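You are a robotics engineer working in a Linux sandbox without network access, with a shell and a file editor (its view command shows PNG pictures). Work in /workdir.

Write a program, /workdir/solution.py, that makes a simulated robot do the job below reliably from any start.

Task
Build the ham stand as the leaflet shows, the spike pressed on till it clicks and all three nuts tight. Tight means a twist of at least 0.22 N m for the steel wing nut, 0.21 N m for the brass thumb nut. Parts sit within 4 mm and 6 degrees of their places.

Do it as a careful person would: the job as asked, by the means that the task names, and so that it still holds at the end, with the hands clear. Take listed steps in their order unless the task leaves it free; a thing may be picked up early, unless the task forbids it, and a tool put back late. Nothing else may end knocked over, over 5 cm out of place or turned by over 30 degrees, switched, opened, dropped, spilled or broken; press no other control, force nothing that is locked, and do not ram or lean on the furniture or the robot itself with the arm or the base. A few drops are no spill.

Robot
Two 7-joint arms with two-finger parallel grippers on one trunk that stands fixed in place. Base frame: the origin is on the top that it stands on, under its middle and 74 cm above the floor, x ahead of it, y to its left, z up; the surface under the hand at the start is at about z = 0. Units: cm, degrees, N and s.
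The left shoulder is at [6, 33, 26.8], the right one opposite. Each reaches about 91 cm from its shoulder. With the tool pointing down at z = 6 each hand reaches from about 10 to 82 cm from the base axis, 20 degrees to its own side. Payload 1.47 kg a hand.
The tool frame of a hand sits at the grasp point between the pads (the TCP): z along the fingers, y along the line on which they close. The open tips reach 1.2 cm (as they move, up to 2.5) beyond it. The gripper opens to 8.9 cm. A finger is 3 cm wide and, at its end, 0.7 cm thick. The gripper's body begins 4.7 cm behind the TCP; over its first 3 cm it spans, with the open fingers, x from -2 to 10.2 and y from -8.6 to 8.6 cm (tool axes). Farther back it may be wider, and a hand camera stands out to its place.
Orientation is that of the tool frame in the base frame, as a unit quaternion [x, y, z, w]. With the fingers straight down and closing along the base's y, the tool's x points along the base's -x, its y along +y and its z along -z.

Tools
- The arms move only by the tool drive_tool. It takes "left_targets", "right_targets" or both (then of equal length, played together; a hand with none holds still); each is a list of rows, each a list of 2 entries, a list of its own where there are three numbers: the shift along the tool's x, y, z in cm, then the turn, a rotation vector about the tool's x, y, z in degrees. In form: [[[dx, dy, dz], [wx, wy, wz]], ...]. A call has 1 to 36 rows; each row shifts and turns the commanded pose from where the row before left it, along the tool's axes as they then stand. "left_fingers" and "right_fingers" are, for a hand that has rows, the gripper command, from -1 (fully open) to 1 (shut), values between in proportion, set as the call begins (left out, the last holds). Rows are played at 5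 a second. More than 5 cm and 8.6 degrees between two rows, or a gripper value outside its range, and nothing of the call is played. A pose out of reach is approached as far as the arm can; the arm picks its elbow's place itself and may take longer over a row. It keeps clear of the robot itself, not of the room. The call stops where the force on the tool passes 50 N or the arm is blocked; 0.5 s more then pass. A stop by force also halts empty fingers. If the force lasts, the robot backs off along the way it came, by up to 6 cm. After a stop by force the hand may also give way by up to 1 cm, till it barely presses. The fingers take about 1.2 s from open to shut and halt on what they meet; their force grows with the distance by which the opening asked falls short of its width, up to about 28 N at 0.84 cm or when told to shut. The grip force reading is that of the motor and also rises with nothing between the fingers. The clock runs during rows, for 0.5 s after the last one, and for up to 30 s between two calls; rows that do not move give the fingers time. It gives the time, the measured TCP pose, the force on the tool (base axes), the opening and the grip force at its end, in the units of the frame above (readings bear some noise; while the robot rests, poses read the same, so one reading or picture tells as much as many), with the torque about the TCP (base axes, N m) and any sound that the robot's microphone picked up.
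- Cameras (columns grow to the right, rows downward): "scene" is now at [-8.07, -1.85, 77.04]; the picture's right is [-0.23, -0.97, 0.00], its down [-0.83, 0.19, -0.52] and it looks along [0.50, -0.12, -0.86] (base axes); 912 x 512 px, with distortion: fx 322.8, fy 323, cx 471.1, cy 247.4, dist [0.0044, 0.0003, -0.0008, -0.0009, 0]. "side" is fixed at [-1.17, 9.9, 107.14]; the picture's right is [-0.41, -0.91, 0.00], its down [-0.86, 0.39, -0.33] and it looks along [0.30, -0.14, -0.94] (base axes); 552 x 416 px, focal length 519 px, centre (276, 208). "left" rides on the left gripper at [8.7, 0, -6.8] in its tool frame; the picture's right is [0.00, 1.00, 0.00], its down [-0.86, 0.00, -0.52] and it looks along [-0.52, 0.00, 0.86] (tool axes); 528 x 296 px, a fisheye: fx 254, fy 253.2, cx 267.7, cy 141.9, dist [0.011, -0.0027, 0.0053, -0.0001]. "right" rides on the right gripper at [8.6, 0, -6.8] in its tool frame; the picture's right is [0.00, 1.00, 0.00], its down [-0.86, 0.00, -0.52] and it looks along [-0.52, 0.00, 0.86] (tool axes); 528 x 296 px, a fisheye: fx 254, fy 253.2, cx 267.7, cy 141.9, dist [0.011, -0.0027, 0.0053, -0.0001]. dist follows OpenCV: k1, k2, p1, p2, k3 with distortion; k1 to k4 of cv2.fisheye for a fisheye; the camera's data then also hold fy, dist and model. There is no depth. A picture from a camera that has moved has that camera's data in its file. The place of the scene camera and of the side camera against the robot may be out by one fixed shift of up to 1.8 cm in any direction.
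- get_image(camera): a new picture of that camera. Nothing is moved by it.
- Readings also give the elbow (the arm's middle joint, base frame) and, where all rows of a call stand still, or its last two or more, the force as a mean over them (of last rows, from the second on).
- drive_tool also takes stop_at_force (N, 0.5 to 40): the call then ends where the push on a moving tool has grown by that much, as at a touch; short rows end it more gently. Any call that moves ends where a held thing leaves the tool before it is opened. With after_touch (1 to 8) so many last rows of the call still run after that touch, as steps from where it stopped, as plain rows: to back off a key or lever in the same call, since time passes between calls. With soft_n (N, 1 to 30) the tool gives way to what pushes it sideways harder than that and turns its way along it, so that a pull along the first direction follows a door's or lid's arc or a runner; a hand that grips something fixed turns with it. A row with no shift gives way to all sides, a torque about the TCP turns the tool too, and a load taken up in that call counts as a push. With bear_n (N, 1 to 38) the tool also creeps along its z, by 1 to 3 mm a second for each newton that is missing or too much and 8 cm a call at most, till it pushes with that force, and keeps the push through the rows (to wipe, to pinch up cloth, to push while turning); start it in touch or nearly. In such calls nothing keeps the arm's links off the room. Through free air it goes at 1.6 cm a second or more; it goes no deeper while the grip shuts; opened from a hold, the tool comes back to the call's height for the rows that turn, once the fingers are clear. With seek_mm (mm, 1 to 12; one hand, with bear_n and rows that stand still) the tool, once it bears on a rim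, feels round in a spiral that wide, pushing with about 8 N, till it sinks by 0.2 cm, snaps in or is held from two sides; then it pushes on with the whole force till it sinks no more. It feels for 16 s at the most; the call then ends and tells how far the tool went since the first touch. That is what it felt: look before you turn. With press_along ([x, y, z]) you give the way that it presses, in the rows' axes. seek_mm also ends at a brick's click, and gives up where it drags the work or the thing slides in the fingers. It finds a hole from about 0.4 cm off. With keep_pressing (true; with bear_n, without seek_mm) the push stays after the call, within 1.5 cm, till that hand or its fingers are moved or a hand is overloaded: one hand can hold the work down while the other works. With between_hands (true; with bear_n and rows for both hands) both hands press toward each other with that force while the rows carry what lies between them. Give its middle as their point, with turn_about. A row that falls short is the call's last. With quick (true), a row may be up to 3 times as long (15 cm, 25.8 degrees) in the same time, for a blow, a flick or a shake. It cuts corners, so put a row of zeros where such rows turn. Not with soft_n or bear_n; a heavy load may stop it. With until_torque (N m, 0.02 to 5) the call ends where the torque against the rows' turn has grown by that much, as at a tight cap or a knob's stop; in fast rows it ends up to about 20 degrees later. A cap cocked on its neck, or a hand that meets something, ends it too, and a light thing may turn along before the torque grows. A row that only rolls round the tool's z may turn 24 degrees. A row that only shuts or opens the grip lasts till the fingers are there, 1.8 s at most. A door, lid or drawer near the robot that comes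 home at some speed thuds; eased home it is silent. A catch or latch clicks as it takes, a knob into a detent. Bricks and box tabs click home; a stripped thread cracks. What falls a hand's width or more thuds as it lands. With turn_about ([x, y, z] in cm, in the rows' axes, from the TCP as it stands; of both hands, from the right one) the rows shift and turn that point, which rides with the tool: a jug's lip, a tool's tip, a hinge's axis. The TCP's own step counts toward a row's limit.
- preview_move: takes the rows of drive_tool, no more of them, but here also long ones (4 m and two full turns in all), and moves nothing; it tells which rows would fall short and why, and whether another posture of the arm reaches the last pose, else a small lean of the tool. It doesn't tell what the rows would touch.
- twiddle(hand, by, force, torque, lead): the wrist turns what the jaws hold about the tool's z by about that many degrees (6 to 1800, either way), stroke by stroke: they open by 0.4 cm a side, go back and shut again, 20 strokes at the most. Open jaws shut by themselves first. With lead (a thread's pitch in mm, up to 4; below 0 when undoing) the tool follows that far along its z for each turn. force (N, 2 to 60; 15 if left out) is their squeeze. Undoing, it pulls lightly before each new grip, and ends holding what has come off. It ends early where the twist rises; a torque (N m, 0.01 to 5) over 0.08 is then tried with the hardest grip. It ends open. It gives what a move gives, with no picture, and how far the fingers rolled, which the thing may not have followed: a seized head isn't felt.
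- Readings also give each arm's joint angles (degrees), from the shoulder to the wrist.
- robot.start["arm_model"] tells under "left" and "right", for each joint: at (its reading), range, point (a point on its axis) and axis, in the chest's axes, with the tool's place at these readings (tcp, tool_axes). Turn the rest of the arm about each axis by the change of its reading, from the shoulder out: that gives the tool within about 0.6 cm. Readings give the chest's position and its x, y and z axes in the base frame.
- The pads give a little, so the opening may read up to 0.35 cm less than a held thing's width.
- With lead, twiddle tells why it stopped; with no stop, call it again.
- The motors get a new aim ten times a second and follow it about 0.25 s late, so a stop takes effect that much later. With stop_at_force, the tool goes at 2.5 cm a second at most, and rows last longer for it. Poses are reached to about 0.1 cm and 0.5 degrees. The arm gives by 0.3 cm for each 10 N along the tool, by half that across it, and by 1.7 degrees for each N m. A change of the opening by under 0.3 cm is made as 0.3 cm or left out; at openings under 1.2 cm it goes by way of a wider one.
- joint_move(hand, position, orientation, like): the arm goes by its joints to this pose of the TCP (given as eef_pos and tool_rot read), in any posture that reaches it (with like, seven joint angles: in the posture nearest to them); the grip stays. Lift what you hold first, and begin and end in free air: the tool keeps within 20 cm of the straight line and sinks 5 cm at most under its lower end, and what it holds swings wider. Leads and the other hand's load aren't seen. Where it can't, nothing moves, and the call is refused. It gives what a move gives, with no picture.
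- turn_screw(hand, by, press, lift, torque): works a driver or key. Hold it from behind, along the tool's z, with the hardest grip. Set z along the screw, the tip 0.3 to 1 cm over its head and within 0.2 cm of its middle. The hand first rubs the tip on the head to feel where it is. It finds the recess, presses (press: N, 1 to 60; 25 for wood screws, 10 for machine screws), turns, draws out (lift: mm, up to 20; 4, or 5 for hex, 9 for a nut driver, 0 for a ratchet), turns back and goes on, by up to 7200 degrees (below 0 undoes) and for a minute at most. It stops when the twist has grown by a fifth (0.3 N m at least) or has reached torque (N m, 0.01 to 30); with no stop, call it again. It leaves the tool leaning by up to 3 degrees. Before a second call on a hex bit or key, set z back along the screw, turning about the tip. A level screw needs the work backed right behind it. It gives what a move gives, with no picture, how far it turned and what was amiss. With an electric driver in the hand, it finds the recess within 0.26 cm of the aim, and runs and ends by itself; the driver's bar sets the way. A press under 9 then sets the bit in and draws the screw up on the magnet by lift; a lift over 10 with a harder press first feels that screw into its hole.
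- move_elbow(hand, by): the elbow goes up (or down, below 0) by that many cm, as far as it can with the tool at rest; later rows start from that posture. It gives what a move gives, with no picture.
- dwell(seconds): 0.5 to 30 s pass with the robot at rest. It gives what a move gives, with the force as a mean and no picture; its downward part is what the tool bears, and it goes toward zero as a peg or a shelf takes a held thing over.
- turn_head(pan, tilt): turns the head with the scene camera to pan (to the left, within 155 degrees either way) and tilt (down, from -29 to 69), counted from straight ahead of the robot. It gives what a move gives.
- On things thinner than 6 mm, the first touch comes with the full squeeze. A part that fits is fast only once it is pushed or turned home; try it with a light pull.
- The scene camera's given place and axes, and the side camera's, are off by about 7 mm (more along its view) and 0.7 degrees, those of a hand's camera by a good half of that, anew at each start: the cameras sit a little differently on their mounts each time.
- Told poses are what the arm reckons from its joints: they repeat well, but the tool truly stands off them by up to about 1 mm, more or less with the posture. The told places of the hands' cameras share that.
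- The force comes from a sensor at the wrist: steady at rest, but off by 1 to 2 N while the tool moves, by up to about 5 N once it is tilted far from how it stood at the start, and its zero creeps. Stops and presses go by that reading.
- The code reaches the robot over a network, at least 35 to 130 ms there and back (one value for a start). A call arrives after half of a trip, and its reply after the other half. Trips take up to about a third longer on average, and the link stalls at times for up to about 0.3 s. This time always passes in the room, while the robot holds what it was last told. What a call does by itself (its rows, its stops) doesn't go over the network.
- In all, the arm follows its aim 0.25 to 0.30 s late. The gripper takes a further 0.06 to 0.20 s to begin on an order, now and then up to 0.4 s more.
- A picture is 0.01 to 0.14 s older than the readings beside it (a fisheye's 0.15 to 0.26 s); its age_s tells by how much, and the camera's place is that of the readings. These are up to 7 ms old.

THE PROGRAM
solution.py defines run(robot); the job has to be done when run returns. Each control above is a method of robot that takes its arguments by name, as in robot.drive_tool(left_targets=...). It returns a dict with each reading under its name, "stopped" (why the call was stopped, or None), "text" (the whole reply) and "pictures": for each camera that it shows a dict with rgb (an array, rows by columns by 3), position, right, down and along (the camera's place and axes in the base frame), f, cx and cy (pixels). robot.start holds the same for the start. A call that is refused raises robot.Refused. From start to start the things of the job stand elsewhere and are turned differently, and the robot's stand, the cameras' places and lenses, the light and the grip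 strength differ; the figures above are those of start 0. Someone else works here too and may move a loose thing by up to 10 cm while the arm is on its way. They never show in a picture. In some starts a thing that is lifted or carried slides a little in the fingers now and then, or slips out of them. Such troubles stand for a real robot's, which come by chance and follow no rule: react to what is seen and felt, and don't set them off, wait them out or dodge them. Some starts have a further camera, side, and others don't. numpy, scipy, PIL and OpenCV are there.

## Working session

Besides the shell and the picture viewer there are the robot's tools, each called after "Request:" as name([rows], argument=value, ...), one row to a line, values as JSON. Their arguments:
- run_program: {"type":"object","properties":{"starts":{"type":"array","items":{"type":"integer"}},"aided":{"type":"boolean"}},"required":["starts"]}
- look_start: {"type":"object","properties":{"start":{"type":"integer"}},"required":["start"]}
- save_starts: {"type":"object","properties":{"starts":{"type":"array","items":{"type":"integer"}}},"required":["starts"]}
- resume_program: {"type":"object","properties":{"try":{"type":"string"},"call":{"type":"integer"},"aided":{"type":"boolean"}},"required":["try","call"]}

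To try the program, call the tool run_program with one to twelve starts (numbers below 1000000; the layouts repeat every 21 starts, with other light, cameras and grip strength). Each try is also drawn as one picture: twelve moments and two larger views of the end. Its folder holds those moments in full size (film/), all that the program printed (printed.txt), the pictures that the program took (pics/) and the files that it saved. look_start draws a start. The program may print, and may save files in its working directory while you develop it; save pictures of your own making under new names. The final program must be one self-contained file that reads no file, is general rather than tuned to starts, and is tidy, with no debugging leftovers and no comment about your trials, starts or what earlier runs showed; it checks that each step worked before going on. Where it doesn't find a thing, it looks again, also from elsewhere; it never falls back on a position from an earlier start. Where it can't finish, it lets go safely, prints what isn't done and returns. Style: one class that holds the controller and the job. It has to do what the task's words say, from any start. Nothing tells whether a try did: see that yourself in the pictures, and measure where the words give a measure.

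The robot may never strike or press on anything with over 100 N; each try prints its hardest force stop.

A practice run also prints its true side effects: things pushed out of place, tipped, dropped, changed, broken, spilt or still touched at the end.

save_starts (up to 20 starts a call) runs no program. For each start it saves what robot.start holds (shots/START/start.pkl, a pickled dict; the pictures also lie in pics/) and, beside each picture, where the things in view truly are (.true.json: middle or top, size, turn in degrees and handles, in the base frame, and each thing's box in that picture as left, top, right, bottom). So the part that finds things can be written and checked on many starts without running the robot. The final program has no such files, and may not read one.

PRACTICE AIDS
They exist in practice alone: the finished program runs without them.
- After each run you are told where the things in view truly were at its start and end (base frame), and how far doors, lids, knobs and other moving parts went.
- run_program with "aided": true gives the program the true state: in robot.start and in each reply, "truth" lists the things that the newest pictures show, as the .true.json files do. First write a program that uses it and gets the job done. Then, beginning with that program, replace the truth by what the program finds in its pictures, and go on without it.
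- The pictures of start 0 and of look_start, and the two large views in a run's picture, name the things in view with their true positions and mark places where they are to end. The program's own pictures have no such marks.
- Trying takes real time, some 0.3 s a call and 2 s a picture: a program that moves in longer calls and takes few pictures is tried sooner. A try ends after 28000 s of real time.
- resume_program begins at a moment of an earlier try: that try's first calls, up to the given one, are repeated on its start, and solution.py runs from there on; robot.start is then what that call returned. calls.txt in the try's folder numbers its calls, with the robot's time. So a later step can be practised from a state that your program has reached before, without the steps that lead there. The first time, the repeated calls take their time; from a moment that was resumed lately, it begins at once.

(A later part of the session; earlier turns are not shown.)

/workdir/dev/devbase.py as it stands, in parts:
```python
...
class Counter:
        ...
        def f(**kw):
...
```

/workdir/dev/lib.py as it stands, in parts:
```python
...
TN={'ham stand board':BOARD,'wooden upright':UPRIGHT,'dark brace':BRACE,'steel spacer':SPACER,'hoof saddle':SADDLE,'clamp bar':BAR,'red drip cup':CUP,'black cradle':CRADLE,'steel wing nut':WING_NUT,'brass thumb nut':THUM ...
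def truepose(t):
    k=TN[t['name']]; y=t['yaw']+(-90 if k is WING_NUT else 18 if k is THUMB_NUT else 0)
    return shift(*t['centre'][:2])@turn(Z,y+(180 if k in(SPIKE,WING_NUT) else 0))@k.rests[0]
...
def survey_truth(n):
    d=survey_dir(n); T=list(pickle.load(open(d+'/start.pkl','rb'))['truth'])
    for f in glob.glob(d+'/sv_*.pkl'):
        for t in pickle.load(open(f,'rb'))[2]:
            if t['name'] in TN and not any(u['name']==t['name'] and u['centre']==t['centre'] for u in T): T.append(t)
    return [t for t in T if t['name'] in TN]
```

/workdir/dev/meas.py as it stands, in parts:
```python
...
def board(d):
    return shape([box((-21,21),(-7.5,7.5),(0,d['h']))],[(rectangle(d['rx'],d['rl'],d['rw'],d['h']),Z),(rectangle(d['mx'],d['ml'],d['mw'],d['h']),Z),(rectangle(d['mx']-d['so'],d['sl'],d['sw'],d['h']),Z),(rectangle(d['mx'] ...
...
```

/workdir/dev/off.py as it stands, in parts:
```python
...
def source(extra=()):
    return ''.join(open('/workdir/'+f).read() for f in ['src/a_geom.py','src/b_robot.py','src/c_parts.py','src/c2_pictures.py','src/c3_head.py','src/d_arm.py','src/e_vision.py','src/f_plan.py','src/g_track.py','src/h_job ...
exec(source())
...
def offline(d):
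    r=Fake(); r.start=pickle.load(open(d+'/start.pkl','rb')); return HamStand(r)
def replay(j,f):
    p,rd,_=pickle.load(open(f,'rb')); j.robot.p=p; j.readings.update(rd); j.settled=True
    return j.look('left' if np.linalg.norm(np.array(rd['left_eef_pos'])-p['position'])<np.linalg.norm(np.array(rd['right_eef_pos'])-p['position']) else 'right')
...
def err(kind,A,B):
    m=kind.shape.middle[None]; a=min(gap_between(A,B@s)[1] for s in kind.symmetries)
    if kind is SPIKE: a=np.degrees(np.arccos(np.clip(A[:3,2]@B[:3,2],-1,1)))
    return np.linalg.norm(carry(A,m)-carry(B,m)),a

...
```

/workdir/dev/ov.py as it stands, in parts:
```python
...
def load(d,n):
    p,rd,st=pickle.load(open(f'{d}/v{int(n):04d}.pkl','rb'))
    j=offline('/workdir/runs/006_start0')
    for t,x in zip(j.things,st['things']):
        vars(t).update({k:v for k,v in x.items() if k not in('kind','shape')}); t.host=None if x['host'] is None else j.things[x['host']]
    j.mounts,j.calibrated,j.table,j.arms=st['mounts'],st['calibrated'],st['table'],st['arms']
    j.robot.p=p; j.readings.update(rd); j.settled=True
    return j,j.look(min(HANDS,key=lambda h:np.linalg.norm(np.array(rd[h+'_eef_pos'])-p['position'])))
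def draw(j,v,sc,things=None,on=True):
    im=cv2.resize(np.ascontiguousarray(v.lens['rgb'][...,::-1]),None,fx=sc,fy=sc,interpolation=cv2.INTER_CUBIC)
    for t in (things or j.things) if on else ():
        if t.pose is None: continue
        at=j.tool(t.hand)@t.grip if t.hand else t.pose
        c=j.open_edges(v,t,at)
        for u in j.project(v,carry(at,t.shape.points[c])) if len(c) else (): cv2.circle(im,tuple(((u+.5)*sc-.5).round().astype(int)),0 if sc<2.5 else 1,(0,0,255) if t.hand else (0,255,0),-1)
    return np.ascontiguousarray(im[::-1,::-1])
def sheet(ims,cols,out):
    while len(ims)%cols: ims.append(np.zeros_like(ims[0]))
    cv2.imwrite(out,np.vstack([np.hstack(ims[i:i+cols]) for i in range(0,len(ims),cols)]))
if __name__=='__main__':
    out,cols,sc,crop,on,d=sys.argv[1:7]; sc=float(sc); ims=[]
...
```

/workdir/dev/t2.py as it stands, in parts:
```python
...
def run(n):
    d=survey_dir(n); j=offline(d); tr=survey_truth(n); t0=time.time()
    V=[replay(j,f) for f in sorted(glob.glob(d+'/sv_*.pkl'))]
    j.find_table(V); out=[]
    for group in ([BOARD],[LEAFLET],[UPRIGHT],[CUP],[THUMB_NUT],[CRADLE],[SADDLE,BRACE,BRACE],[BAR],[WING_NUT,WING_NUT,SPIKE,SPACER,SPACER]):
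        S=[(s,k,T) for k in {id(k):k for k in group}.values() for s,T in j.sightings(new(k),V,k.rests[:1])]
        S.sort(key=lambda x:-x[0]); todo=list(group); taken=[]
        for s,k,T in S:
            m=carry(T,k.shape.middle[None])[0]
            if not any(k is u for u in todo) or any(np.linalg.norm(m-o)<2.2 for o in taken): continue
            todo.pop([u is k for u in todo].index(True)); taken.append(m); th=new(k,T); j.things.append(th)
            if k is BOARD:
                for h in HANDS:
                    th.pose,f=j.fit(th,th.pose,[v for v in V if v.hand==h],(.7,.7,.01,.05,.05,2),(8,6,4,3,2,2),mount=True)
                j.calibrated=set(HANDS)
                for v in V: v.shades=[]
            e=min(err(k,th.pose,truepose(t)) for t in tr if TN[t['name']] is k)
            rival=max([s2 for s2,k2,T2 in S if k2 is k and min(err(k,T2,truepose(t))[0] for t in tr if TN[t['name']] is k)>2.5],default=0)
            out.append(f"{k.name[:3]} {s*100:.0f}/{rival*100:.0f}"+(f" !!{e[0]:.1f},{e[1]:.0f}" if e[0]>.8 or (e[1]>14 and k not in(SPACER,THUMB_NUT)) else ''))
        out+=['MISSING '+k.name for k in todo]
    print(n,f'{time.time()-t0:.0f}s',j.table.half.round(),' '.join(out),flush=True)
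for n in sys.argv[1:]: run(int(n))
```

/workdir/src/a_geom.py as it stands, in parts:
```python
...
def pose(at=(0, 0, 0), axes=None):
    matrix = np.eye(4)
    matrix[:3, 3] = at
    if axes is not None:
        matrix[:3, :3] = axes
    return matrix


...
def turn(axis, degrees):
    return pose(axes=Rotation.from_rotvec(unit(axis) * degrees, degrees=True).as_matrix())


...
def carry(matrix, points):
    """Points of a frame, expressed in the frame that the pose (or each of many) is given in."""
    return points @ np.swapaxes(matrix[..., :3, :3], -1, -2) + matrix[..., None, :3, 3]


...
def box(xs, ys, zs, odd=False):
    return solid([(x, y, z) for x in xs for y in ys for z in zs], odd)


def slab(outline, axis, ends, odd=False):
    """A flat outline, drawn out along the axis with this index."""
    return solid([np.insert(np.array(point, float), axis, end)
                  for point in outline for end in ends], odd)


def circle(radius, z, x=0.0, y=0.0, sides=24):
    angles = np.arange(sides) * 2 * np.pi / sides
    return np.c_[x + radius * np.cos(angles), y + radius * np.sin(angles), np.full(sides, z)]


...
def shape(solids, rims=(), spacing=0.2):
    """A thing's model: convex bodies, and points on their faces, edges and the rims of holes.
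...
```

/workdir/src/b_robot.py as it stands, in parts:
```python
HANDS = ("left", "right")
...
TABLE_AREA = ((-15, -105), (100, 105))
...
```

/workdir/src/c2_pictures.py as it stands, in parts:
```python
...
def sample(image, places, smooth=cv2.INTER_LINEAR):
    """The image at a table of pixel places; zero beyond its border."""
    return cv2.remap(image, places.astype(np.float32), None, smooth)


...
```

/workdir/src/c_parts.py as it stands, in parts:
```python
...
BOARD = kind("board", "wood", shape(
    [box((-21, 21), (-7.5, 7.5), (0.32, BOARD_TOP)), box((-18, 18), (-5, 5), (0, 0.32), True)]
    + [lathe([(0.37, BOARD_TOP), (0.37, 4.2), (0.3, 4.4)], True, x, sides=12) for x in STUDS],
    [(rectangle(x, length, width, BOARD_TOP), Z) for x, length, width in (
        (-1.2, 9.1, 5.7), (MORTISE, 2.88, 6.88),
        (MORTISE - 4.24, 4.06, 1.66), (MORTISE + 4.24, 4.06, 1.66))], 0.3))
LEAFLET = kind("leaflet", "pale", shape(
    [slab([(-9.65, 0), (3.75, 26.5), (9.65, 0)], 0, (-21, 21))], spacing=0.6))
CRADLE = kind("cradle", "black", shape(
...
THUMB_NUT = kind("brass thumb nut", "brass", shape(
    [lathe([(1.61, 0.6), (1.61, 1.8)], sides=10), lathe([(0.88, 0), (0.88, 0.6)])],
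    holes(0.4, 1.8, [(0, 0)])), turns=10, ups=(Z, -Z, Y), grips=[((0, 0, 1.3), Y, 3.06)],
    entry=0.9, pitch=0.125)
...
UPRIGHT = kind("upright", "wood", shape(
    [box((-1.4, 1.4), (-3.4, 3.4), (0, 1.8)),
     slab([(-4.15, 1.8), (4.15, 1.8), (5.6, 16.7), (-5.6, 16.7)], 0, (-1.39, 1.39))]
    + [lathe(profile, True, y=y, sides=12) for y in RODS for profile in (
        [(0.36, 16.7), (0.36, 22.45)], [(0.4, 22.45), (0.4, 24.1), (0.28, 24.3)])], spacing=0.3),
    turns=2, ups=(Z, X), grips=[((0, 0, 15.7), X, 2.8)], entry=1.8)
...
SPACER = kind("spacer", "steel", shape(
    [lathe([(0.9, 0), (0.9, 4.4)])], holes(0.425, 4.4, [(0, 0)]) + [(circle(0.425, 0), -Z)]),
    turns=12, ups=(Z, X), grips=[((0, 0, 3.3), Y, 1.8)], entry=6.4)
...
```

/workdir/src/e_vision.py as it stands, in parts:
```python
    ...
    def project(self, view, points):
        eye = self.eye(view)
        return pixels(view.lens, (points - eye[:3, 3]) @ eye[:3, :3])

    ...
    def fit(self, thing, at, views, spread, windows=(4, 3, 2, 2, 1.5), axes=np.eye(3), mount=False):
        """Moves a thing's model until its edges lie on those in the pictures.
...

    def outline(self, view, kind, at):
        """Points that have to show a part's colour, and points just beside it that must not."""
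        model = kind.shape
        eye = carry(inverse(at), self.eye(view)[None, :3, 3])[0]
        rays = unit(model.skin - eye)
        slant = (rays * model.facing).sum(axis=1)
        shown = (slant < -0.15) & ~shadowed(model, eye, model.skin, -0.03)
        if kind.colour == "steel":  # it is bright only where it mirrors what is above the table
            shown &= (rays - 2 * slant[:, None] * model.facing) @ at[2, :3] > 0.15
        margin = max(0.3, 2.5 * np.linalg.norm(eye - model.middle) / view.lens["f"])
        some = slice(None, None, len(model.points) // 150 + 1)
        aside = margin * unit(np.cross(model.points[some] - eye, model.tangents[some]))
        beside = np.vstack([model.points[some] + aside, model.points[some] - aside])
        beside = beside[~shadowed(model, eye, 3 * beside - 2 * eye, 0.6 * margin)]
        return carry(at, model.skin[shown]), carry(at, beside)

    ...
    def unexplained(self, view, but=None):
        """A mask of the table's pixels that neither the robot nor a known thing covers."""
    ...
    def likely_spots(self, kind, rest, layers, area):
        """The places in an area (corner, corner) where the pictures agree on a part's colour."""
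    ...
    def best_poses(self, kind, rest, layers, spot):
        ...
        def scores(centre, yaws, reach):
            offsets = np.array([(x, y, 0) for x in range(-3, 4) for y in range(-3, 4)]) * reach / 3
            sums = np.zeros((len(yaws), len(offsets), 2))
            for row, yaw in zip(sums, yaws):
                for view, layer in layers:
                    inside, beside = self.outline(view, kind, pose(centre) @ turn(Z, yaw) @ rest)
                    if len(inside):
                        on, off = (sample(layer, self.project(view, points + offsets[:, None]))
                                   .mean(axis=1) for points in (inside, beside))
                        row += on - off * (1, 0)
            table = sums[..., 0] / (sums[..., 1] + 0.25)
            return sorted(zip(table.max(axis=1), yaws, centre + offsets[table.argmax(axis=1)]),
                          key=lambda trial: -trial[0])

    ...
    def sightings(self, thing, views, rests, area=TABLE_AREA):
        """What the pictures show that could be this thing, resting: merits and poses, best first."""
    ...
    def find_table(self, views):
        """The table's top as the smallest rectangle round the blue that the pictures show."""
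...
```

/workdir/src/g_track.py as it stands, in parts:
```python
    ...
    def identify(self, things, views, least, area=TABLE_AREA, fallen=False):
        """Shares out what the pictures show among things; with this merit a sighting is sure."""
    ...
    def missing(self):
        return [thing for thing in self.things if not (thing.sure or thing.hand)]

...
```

View /workdir/tmp/a.png

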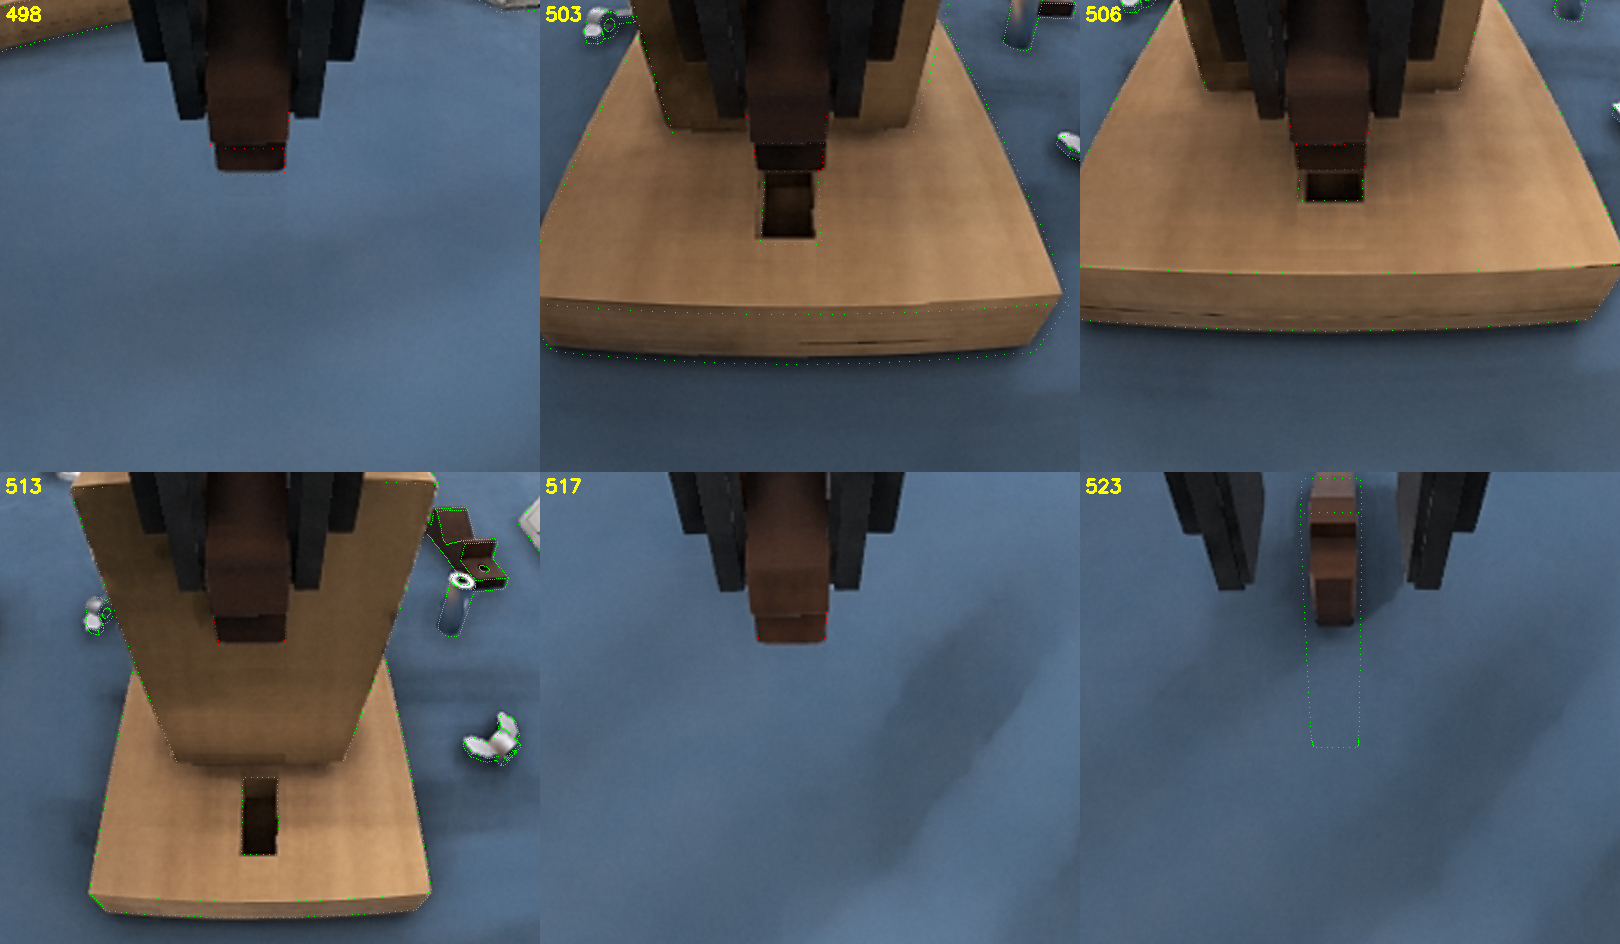

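```bash
cd /workdir/dev; ls ../runs/023_start1/v00[0-3]*; python3 ov.py a.png 3 1 - 0 023_start1 5 8 12 15 18 21 24 27 30 
```

```text
../runs/023_start1/v0005.pkl
../runs/023_start1/v0008.pkl
../runs/023_start1/v0012.pkl
../runs/023_start1/v0015.pkl
../runs/023_start1/v0018.pkl
../runs/023_start1/v0021.pkl
../runs/023_start1/v0024.pkl
../runs/023_start1/v0027.pkl
../runs/023_start1/v0030.pkl
../runs/023_start1/v0034.pkl
../runs/023_start1/v0038.pkl
```

View /workdir/tmp/a.png

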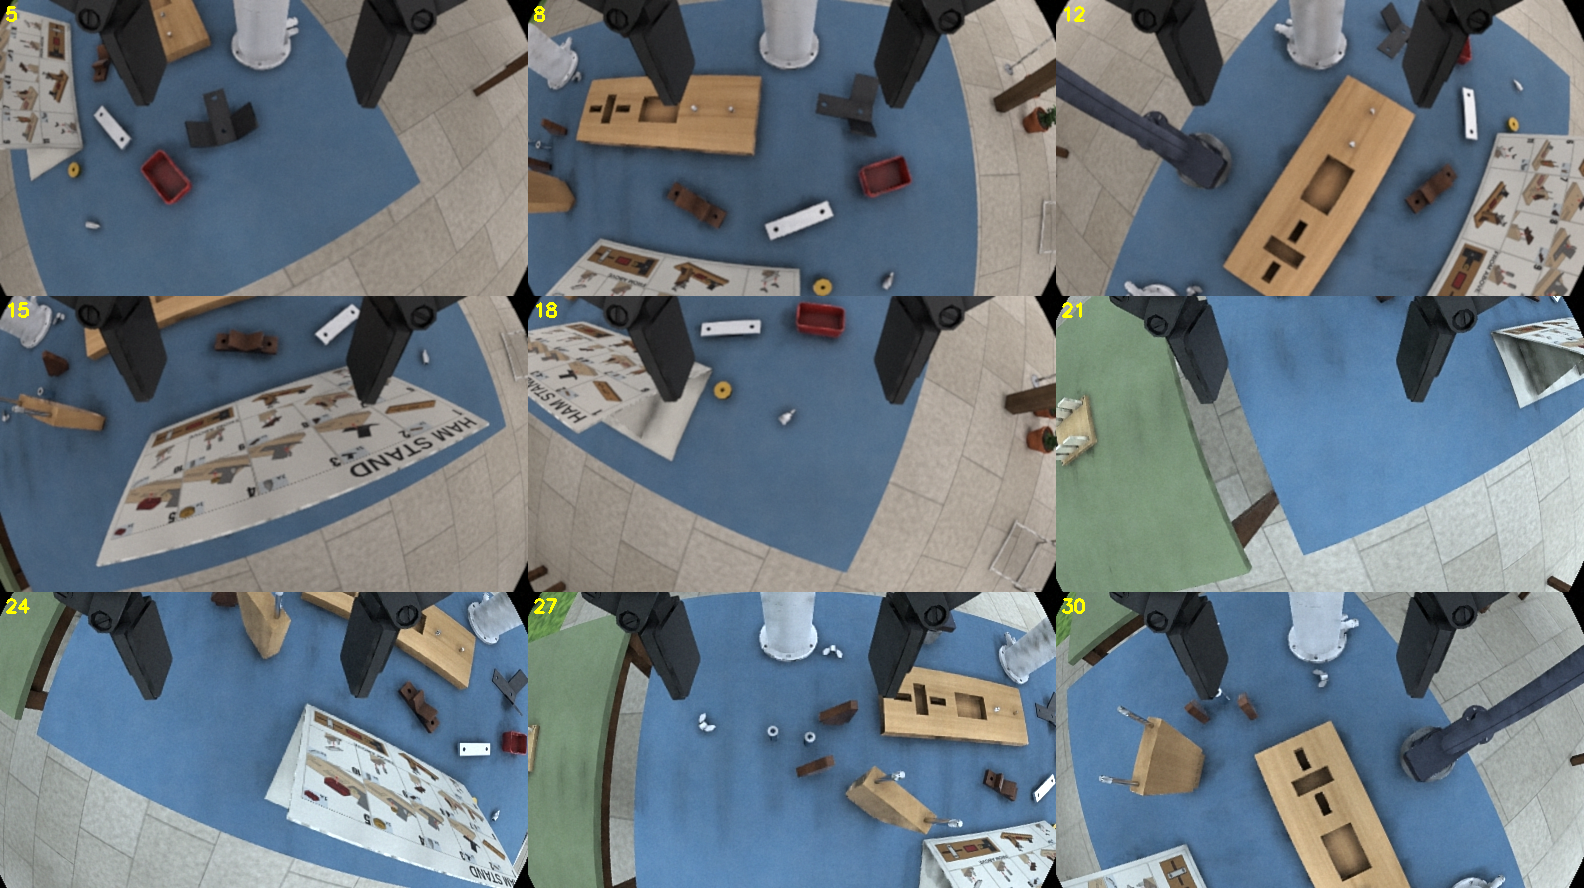

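```bash
cd /workdir/dev; cat lib.py; cat > t7.py <<'E'
# survey replay: t7.py dirs...
from ov import *
cv2.setNumThreads(1)
def views_of(d):
    fs=sorted(glob.glob(d+'/sv_*.pkl'))
    if fs:
        j=offline(d); return j,[replay(j,f) for f in fs],[],survey_truth(int(d.split('start')[1]))
    n=pickle.load(open(d+'/cp_survey.pkl','rb'))[2]; j=offline('/workdir/runs/006_start0'); j.arms=pickle.load(open(d+'/cp_survey.pkl','rb'))[0]['arms']
    V=[replay(j,f) for f in sorted(glob.glob(d+'/v0*.pkl')) if int(f[-8:-4])<=n]
    k=sum(v.told[2,3]>42 for v in V[:10])
    return j,V[:k],V[k:],pickle.load(open(d+'/truth.pkl','rb'))
def run(d,only=None):
    j,V,C,tr=views_of(d); t0=time.time(); merits={}
    j.debug=lambda *a: merits.setdefault(a[1],[]).append(a[2][1:]) if a[0]=='found' else 0
    j.find_table(V)
    for kind in (BOARD,LEAFLET,UPRIGHT):
        if only and kind.name not in only: continue
        j.identify([t for t in j.missing() if t.kind is kind],V,0.3)
    if not only:
        for h in HANDS:
            for w in ((14,10,7,5,3),(3,2,2,1.5)): j.board.pose,f=j.fit(j.board,j.board.pose,[v for v in V+C if v.hand==h],(.7,.7,.01,.05,.05,2),w,mount=True)
        j.calibrated=set(HANDS)
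        for v in V: v.shades=[]
        for steel in (False,True): j.identify([t for t in j.missing() if (t.kind.colour=='steel')==steel],V+C,0.55)
    out=[]
    for t in j.things:
        if only and t.kind.name not in only: continue
        if t.pose is None: out.append('NONE '+t.kind.name); continue
        e=min([err(t.kind,t.pose,truepose(u)) for u in tr if TN[u['name']] is t.kind],default=(0,0))
        m=merits[t.kind.name].pop(0)
        out.append(t.kind.name[:3]+m+(f' ({e[0]:.1f},{e[1]:.0f})' if only else f' !!{e[0]:.1f},{e[1]:.0f}' if e[0]>.8 or (e[1]>14 and t.kind not in(SPACER,THUMB_NUT)) else ''))
    print(d.split('/')[-1],f'{time.time()-t0:.0f}s',' '.join(out),flush=True)
if __name__=='__main__':
    only=os.environ.get('ONLY')
    for a in sys.argv[1:]:
        for d in sorted(glob.glob(f'/workdir/runs/{a}')): run(d,only and only.split(','))
E
cat > par2.sh <<'E'
# par2.sh script "args a" "args b"
export OMP_NUM_THREADS=1 OPENBLAS_NUM_THREADS=1; cd /workdir/dev; set -f
(python3 $1 $2 > ../tmp/a.txt 2>&1 & python3 $1 $3 > ../tmp/b.txt 2>&1; wait); cat ../tmp/a.txt ../tmp/b.txt
E
ONLY=leaflet bash par2.sh t7.py "006* 007*" "008* 023*"
```

```text
import sys,pickle,glob,time
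for f in ('a_geom','b_robot','c_parts'): exec(open(f'/workdir/src/{f}.py').read())
np.set_printoptions(precision=2, suppress=True, linewidth=170)
TN={'ham stand board':BOARD,'wooden upright':UPRIGHT,'dark brace':BRACE,'steel spacer':SPACER,'hoof saddle':SADDLE,'clamp bar':BAR,'red drip cup':CUP,'black cradle':CRADLE,'steel wing nut':WING_NUT,'brass thumb nut':THUMB_NUT,'blunt spike':SPIKE,'leaflet':LEAFLET}
def truepose(t):
    k=TN[t['name']]; y=t['yaw']+(-90 if k is WING_NUT else 18 if k is THUMB_NUT else 0)
    return shift(*t['centre'][:2])@turn(Z,y+(180 if k in(SPIKE,WING_NUT) else 0))@k.rests[0]
def survey_dir(n): return glob.glob(f'/workdir/runs/00[678]_start{n}')[0]
def survey_truth(n):
    d=survey_dir(n); T=list(pickle.load(open(d+'/start.pkl','rb'))['truth'])
    for f in glob.glob(d+'/sv_*.pkl'):
        for t in pickle.load(open(f,'rb'))[2]:
            if t['name'] in TN and not any(u['name']==t['name'] and u['centre']==t['centre'] for u in T): T.append(t)
    return [t for t in T if t['name'] in TN]
006_start0 1s lea.46 (36.5,5)
006_start8 1s lea.74 (0.3,1)
007_start1 1s lea.57 (40.7,178)
007_start10 1s lea.60 (42.8,162)
007_start11 1s lea.58 (0.7,2)
007_start2 1s lea.76 (0.4,1)
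007_start3 1s lea.59 (0.4,180)
007_start4 1s lea.79 (0.1,1)
007_start5 1s lea.67 (0.5,0)
007_start6 1s lea.66 (0.2,1)
007_start7 1s lea.49 (3.0,180)
007_start9 1s lea.68 (0.3,1)
008_start12 1s lea.76 (0.6,0)
008_start13 1s lea.75 (0.3,1)
008_start14 1s lea.51 (13.9,39)
008_start15 1s lea.44 (5.1,12)
008_start16 1s lea.37 (7.8,152)
008_start17 1s lea.67 (0.3,1)
008_start18 1s lea.55 (36.7,176)
008_start19 1s lea.55 (0.3,180)
008_start20 1s lea.58 (0.5,180)
023_start0 1s lea.46 (36.5,5)
023_start1 1s lea.56 (40.8,178)
023_start2 1s lea.78 (0.3,1)
023_start3 1s lea.59 (0.5,180)
023_start4 1s lea.80 (0.1,1)
023_start5 1s lea.67 (0.5,0)
```

```bash
cd /workdir; python3 - <<'E'
import re
p='src/c_parts.py'; s=open(p).read()
s=s.replace('''    [slab([(-9.65, 0), (3.75, 26.5), (9.65, 0)], 0, (-21, 21))], spacing=0.6))''','''    [slab([(-9.65, 0), (3.75, 26.5), (3.95, 26.4), (-9.4, 0)], 0, (-21, 21)),
     box((-21, 21), (-9.65, 9.65), (0, 0.2))], spacing=0.6))''')
open(p,'w').write(s)
p='src/e_vision.py'; s=open(p).read()
s=s.replace("def outline(self, view, kind, at):","def outline(self, view, kind, at, margin=0.3):")
s=s.replace("margin = max(0.3, 2.5 * np.linalg.norm","margin = max(margin, 0.3, 2.5 * np.linalg.norm")
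s=s.replace("inside, beside = self.outline(view, kind, pose(centre) @ turn(Z, yaw) @ rest)","inside, beside = self.outline(view, kind, pose(centre) @ turn(Z, yaw) @ rest,\n                                                  reach / 4)")
open(p,'w').write(s)
E
cd dev; ONLY=board,leaflet bash par2.sh t7.py "006* 007*" "008* 023*"
```

```text
006_start0 1s boa.87 (0.2,0) lea.75 (0.5,1)
006_start8 1s boa.86 (0.1,0) lea.77 (0.3,1)
007_start1 1s boa.87 (0.1,1) lea.64 (0.5,1)
007_start10 2s boa.89 (0.1,0) lea.70 (0.3,1)
007_start11 1s boa.76 (0.1,0) lea.68 (0.3,1)
007_start2 2s boa.91 (0.2,1) lea.85 (0.6,1)
007_start3 1s boa.84 (0.4,1) lea.66 (0.2,0)
007_start4 1s boa.83 (0.1,1) lea.82 (0.1,1)
007_start5 1s boa.86 (0.2,0) lea.71 (0.4,1)
007_start6 1s boa.90 (0.4,0) lea.81 (1.0,1)
007_start7 1s boa.82 (0.4,0) lea.75 (0.4,0)
007_start9 2s boa.90 (0.2,0) lea.71 (0.2,1)
008_start12 2s boa.92 (0.3,1) lea.79 (0.4,1)
008_start13 1s boa.79 (0.4,1) lea.79 (0.2,1)
008_start14 1s boa.91 (0.4,1) lea.73 (0.4,0)
008_start15 1s boa.80 (0.1,0) lea.56 (0.4,1)
008_start16 1s boa.86 (0.4,1) lea.72 (0.2,1)
008_start17 1s boa.89 (0.3,0) lea.75 (0.2,0)
008_start18 1s boa.92 (0.3,0) lea.74 (0.1,0)
008_start19 1s boa.86 (0.2,0) lea.72 (0.3,0)
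008_start20 1s boa.90 (0.3,0) lea.66 (0.3,1)
023_start0 1s boa.87 (0.2,0) lea.77 (0.5,1)
023_start1 1s boa.87 (0.1,1) lea.65 (0.5,1)
023_start2 2s boa.91 (0.2,1) lea.83 (0.7,1)
023_start3 1s boa.83 (0.4,1) lea.67 (0.2,0)
023_start4 1s boa.83 (0.1,1) lea.83 (0.1,1)
023_start5 1s boa.86 (0.2,0) lea.73 (0.4,1)
```

```bash
cd /workdir/dev; bash par2.sh t7.py "006* 007*" "008* 023*"
```

```text
006_start0 9s boa.87 lea.75 cra.78 spi.74 bra.80 dri.77 upr.86 bra.79 bra.74 sad.86 spa.80 spa.79 cla.86 win.80 win.76
006_start8 10s boa.86 !!5.3,1 lea.77 cra.81 spi.62 bra.76 dri.73 upr.89 bra.48 bra.44 sad.68 spa.50 !!42.1,13 spa.35 !!28.7,14 cla.66 win.62 win.43 !!0.7,174
007_start1 9s boa.87 lea.64 cra.76 spi.84 bra.79 dri.74 upr.87 bra.81 bra.79 sad.79 spa.33 !!60.5,0 spa.26 !!67.6,2 cla.86 win.82 win.77
007_start10 9s boa.89 lea.70 cra.76 spi.80 bra.81 dri.72 upr.86 bra.84 bra.75 sad.81 spa.51 !!58.3,14 spa.39 !!60.0,9 cla.87 win.81 win.79
007_start11 8s boa.76 lea.68 cra.72 spi.81 bra.77 dri.73 upr.71 bra.75 bra.70 sad.82 spa.57 !!47.0,11 spa.36 !!51.4,6 cla.77 win.80 win.67
007_start2 9s boa.91 lea.85 cra.82 spi.75 bra.80 dri.78 upr.91 bra.80 bra.72 sad.84 spa.76 spa.73 cla.86 win.82 win.75
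007_start3 9s boa.84 lea.66 cra.68 spi.83 bra.70 dri.70 upr.82 bra.74 bra.70 sad.76 spa.67 spa.65 cla.85 win.74 win.69
007_start4 8s boa.83 lea.82 cra.68 spi.65 bra.76 dri.74 upr.81 bra.81 bra.70 sad.78 spa.73 spa.61 cla.83 win.81 win.80
007_start5 8s boa.86 lea.71 cra.80 spi.73 bra.80 dri.75 upr.85 bra.74 bra.74 sad.88 spa.78 spa.48 !!48.7,10 cla.83 win.79 win.68
007_start6 9s boa.90 lea.81 !!1.0,1 cra.76 spi.74 bra.78 dri.74 upr.87 bra.79 bra.77 sad.84 spa.80 spa.68 cla.89 win.83 win.73
007_start7 9s boa.82 lea.75 cra.75 spi.77 bra.79 dri.74 upr.71 bra.78 bra.72 sad.83 spa.64 spa.63 cla.80 win.85 win.84
007_start9 11s boa.90 !!3.0,6 lea.71 cra.49 !!5.2,6 spi.49 !!38.6,11 bra.80 dri.58 upr.87 bra.63 !!3.7,6 bra.49 !!2.7,7 sad.61 spa.45 !!35.2,9 spa.31 !!46.0,9 cla.46 !!35.8,27 win.36 !!39.6,5 win.32 !!37.2,138
008_start12 9s boa.92 !!1.3,3 lea.79 cra.50 spi.47 !!83.4,70 bra.57 dri.69 upr.87 bra.78 !!0.9,3 bra.71 sad.42 !!1.0,10 spa.68 !!1.1,15 spa.50 cla.67 win.53 !!1.7,2 win.38 !!22.6,21
008_start13 9s boa.79 lea.79 cra.78 spi.74 bra.80 dri.76 upr.81 bra.77 bra.76 sad.78 spa.81 spa.71 cla.88 win.82 win.73
008_start14 8s boa.91 lea.73 cra.80 spi.74 bra.78 dri.71 upr.78 bra.78 bra.73 sad.83 spa.47 !!77.0,7 spa.40 !!73.4,1 cla.88 win.85 win.79
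008_start15 8s boa.80 lea.56 cra.78 spi.74 bra.81 dri.81 upr.88 bra.71 bra.70 sad.78 spa.45 !!39.3,10 spa.38 !!32.2,2 cla.85 win.80 win.33 !!34.1,8
008_start16 8s boa.86 lea.72 cra.79 spi.77 bra.84 dri.69 upr.75 bra.75 bra.74 sad.76 spa.77 spa.75 cla.92 win.77 win.77
008_start17 8s boa.89 lea.75 cra.78 spi.75 bra.79 dri.76 upr.74 bra.78 bra.77 sad.81 spa.76 spa.73 cla.85 win.79 win.77
008_start18 8s boa.92 lea.74 cra.77 spi.72 bra.77 dri.76 upr.86 bra.78 bra.75 sad.86 spa.74 spa.72 cla.88 win.85 win.76
008_start19 8s boa.86 lea.72 cra.72 spi.75 bra.69 dri.71 upr.82 bra.78 bra.76 sad.78 spa.77 spa.57 !!51.3,6 cla.83 win.77 win.73
008_start20 9s boa.90 lea.66 cra.32 !!2.6,37 spi.66 !!40.5,55 bra.54 !!2.8,6 dri.72 !!3.3,4 upr.90 bra.49 bra.42 sad.48 spa.48 !!71.4,1 spa.47 !!69.0,3 cla.63 !!2.1,4 win.61 win.48 !!73.9,142
023_start0 12s boa.87 lea.77 cra.78 spi.81 bra.82 dri.77 upr.87 bra.81 bra.80 sad.82 spa.75 spa.72 cla.90 win.84 win.76
023_start1 12s boa.87 lea.65 cra.76 spi.80 bra.81 dri.75 upr.88 bra.85 bra.83 sad.81 spa.35 !!60.2,9 spa.30 !!64.1,3 cla.89 win.78 win.71
023_start2 12s boa.91 lea.83 cra.80 spi.75 bra.81 dri.78 upr.91 bra.83 bra.80 sad.86 spa.73 spa.66 cla.86 win.80 win.74
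023_start3 11s boa.83 lea.67 cra.74 spi.75 bra.76 dri.69 upr.80 bra.82 bra.82 sad.84 spa.69 spa.66 cla.82 win.78 win.68
023_start4 10s boa.83 lea.83 cra.75 spi.73 bra.83 dri.76 upr.82 bra.74 NONE brace sad.83 spa.77 spa.76 cla.91 win.82 win.81
023_start5 10s boa.86 lea.73 cra.79 spi.79 bra.83 dri.76 upr.85 bra.78 bra.77 sad.82 spa.81 spa.79 cla.89 win.83 win.44 !!32.0,141
```

```bash
cd /workdir/dev; cat > t8.py <<'E'
from t7 import *
ims=[]
for a,kn in [x.split(':') for x in sys.argv[1:]]:
    d=f'/workdir/runs/{a}'; j,V,C,tr=views_of(d); j.find_table(V)
    for kind in (BOARD,LEAFLET,UPRIGHT): j.identify([t for t in j.missing() if t.kind is kind],V,0.3)
    for h in HANDS:
        for w in ((8,5,3),(3,2,2,1.5)): j.board.pose,f=j.fit(j.board,j.board.pose,[v for v in V+C if v.hand==h],(.7,.7,.01,.05,.05,2),w,mount=True)
    j.calibrated=set(HANDS)
    for v in V: v.shades=[]
    kind=globals()[kn]; th=next(t for t in j.things if t.kind is kind)
    j.identify([t for t in j.missing() if t.kind.colour!='steel' and t.kind is not kind],V+C,0.55)
    layers=[(view,np.dstack([view.maps[kind.colour]*m,m])) for view in V+C for m in [j.unexplained(view,th)]]
    rest=kind.rests[0]; skin=carry(rest,kind.shape.skin)[kind.shape.facing@rest[2,:3]>-0.3]
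    height=skin[:,2].max() if kind.colour=='steel' else skin[:,2].mean()
    grid=np.dstack(np.broadcast_arrays(*np.meshgrid(np.arange(90,-10,-.25),np.arange(90,-90,-.25),indexing='ij'),height))
    sums=sum(sample(l,j.project(v,grid)) for v,l in layers)
    heat=sums[...,0]/(sums[...,1]+.7)
    im=np.dstack([np.clip(sums[...,1]*15,0,120),np.clip(heat*500,0,255),np.clip(heat*500,0,255)]).astype(np.uint8).copy()
    P=lambda p:(int((90-p[1])*4),int((90-p[0])*4))
    for i,p in enumerate(j.likely_spots(kind,rest,layers,TABLE_AREA)): cv2.circle(im,P(p),9,(0,0,255),1); cv2.putText(im,str(i),P(p+(2,-2,0)),0,.4,(255,255,255))
    for t in tr:
        if TN[t['name']] is kind: cv2.circle(im,P(t['centre']),13,(0,255,0),1)
    cv2.putText(im,a,(5,15),0,.5,(255,255,255)); ims.append(im)
    print(a,[(round(float(m),2),at[:2,3].round(1).tolist()) for m,at in j.sightings(th,V+C,kind.rests[:1])],[t['centre'] for t in tr if TN[t['name']] is kind])
sheet(ims,2,'/workdir/tmp/a.png')
E
python3 t8.py 023_start1:SPACER 007_start11:SPACER 023_start4:BRACE 023_start5:WING_NUT 008_start15:SPACER 008_start19:SPACER
```

```text
023_start1 [(0.34, [70.2, 15.5]), (0.28, [39.1, 34.1]), (0.25, [70.7, 32.7]), (0.23, [71.1, 41.3]), (0.23, [70.4, 23.6]), (0.22, [71.5, 43.5]), (0.21, [69.6, 2.2]), (0.2, [71.8, 60.0])] [[28.6, -35.7, 2.2], [29.6, -29.3, 2.2]]
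007_start11 [(0.57, [67.5, 8.8]), (0.48, [5.0, -9.1]), (0.36, [50.0, 27.3]), (0.28, [70.5, 18.2]), (0.26, [72.2, -28.0]), (0.22, [71.8, -20.2]), (0.19, [72.3, -35.2])] [[39.9, -29.3, 2.2], [27.5, -18.9, 2.2]]
023_start4 [(0.74, [28.5, -30.9]), (0.38, [29.5, -30.6])] [[28.5, -31.0, 4.6], [31.6, -38.6, 4.6]]
023_start5 [(0.83, [38.8, -19.1]), (0.47, [43.3, 21.2]), (0.46, [43.9, 29.2]), (0.44, [58.4, 4.5]), (0.42, [41.9, 23.4]), (0.39, [39.0, -20.0]), (0.39, [44.1, 29.3]), (0.37, [58.8, 4.4]), (0.36, [61.2, -37.3]), (0.33, [65.1, -10.5]), (0.33, [62.8, -10.8]), (0.3, [61.8, -35.8]), (0.29, [62.4, -6.4]), (0.29, [65.2, -8.4]), (0.22, [61.1, -39.7]), (0.17, [61.3, -41.6])] [[39.5, -20.1, 0.9], [11.5, -49.6, 0.9]]
008_start15 [(0.45, [67.9, -1.5]), (0.38, [67.7, -11.4]), (0.25, [68.7, -18.9]), (0.23, [70.1, 6.5]), (0.18, [67.7, -33.7]), (0.16, [68.2, -39.6])] [[25.5, -39.8, 2.2], [42.8, -31.7, 2.2]]
008_start19 [(0.52, [69.7, 4.5]), (0.45, [68.1, -11.1]), (0.43, [51.7, -7.6]), (0.41, [52.3, -0.1]), (0.39, [52.5, 12.7]), (0.32, [50.3, 27.5]), (0.24, [3.8, 25.3]), (0.19, [72.4, 17.1])] [[30.0, -41.6, 2.2], [49.6, -39.0, 2.2]]
```

View /workdir/tmp/a.png

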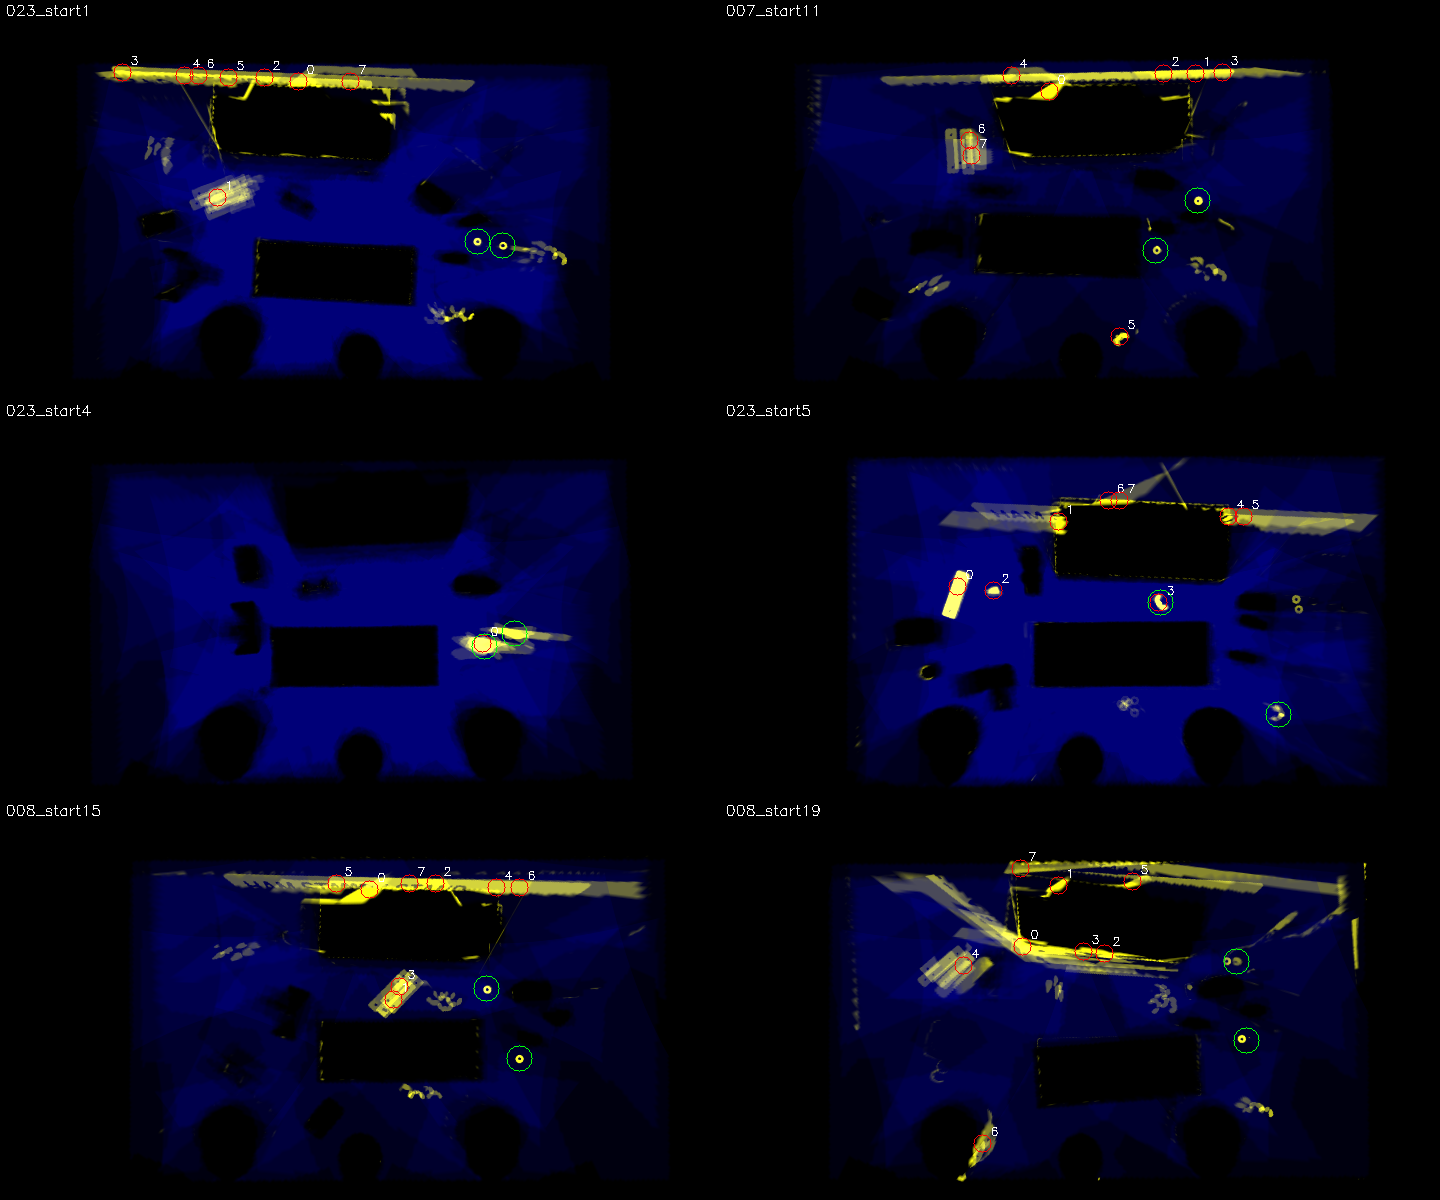

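```bash
cd /workdir/dev; cat > t9.py <<'E'
from t7 import *
ims=[]
for a,ks in (('023_start1',(3,4,6)),('023_start5',(3,4,6))):
    j,V,C,tr=views_of('/workdir/runs/'+a); st=pickle.load(open(f'/workdir/runs/{a}/cp_survey.pkl','rb'))[0]; j.mounts=st['mounts']; j.calibrated=set(HANDS)
    t=next(t for t in tr if t['name']=='leaflet'); print(t['size'],t['centre']); j.things[1].pose=truepose(t)
    for k in ks: ims.append(draw(j,V[k],1.5,[j.things[1]]))
sheet(ims,2,'/workdir/tmp/a.png')
E
python3 t9.py
```

```text
[42.0, 19.3, 26.5] [59.8, 14.2, 13.3]
[42.0, 19.3, 26.5] [55.3, -15.1, 13.3]
```

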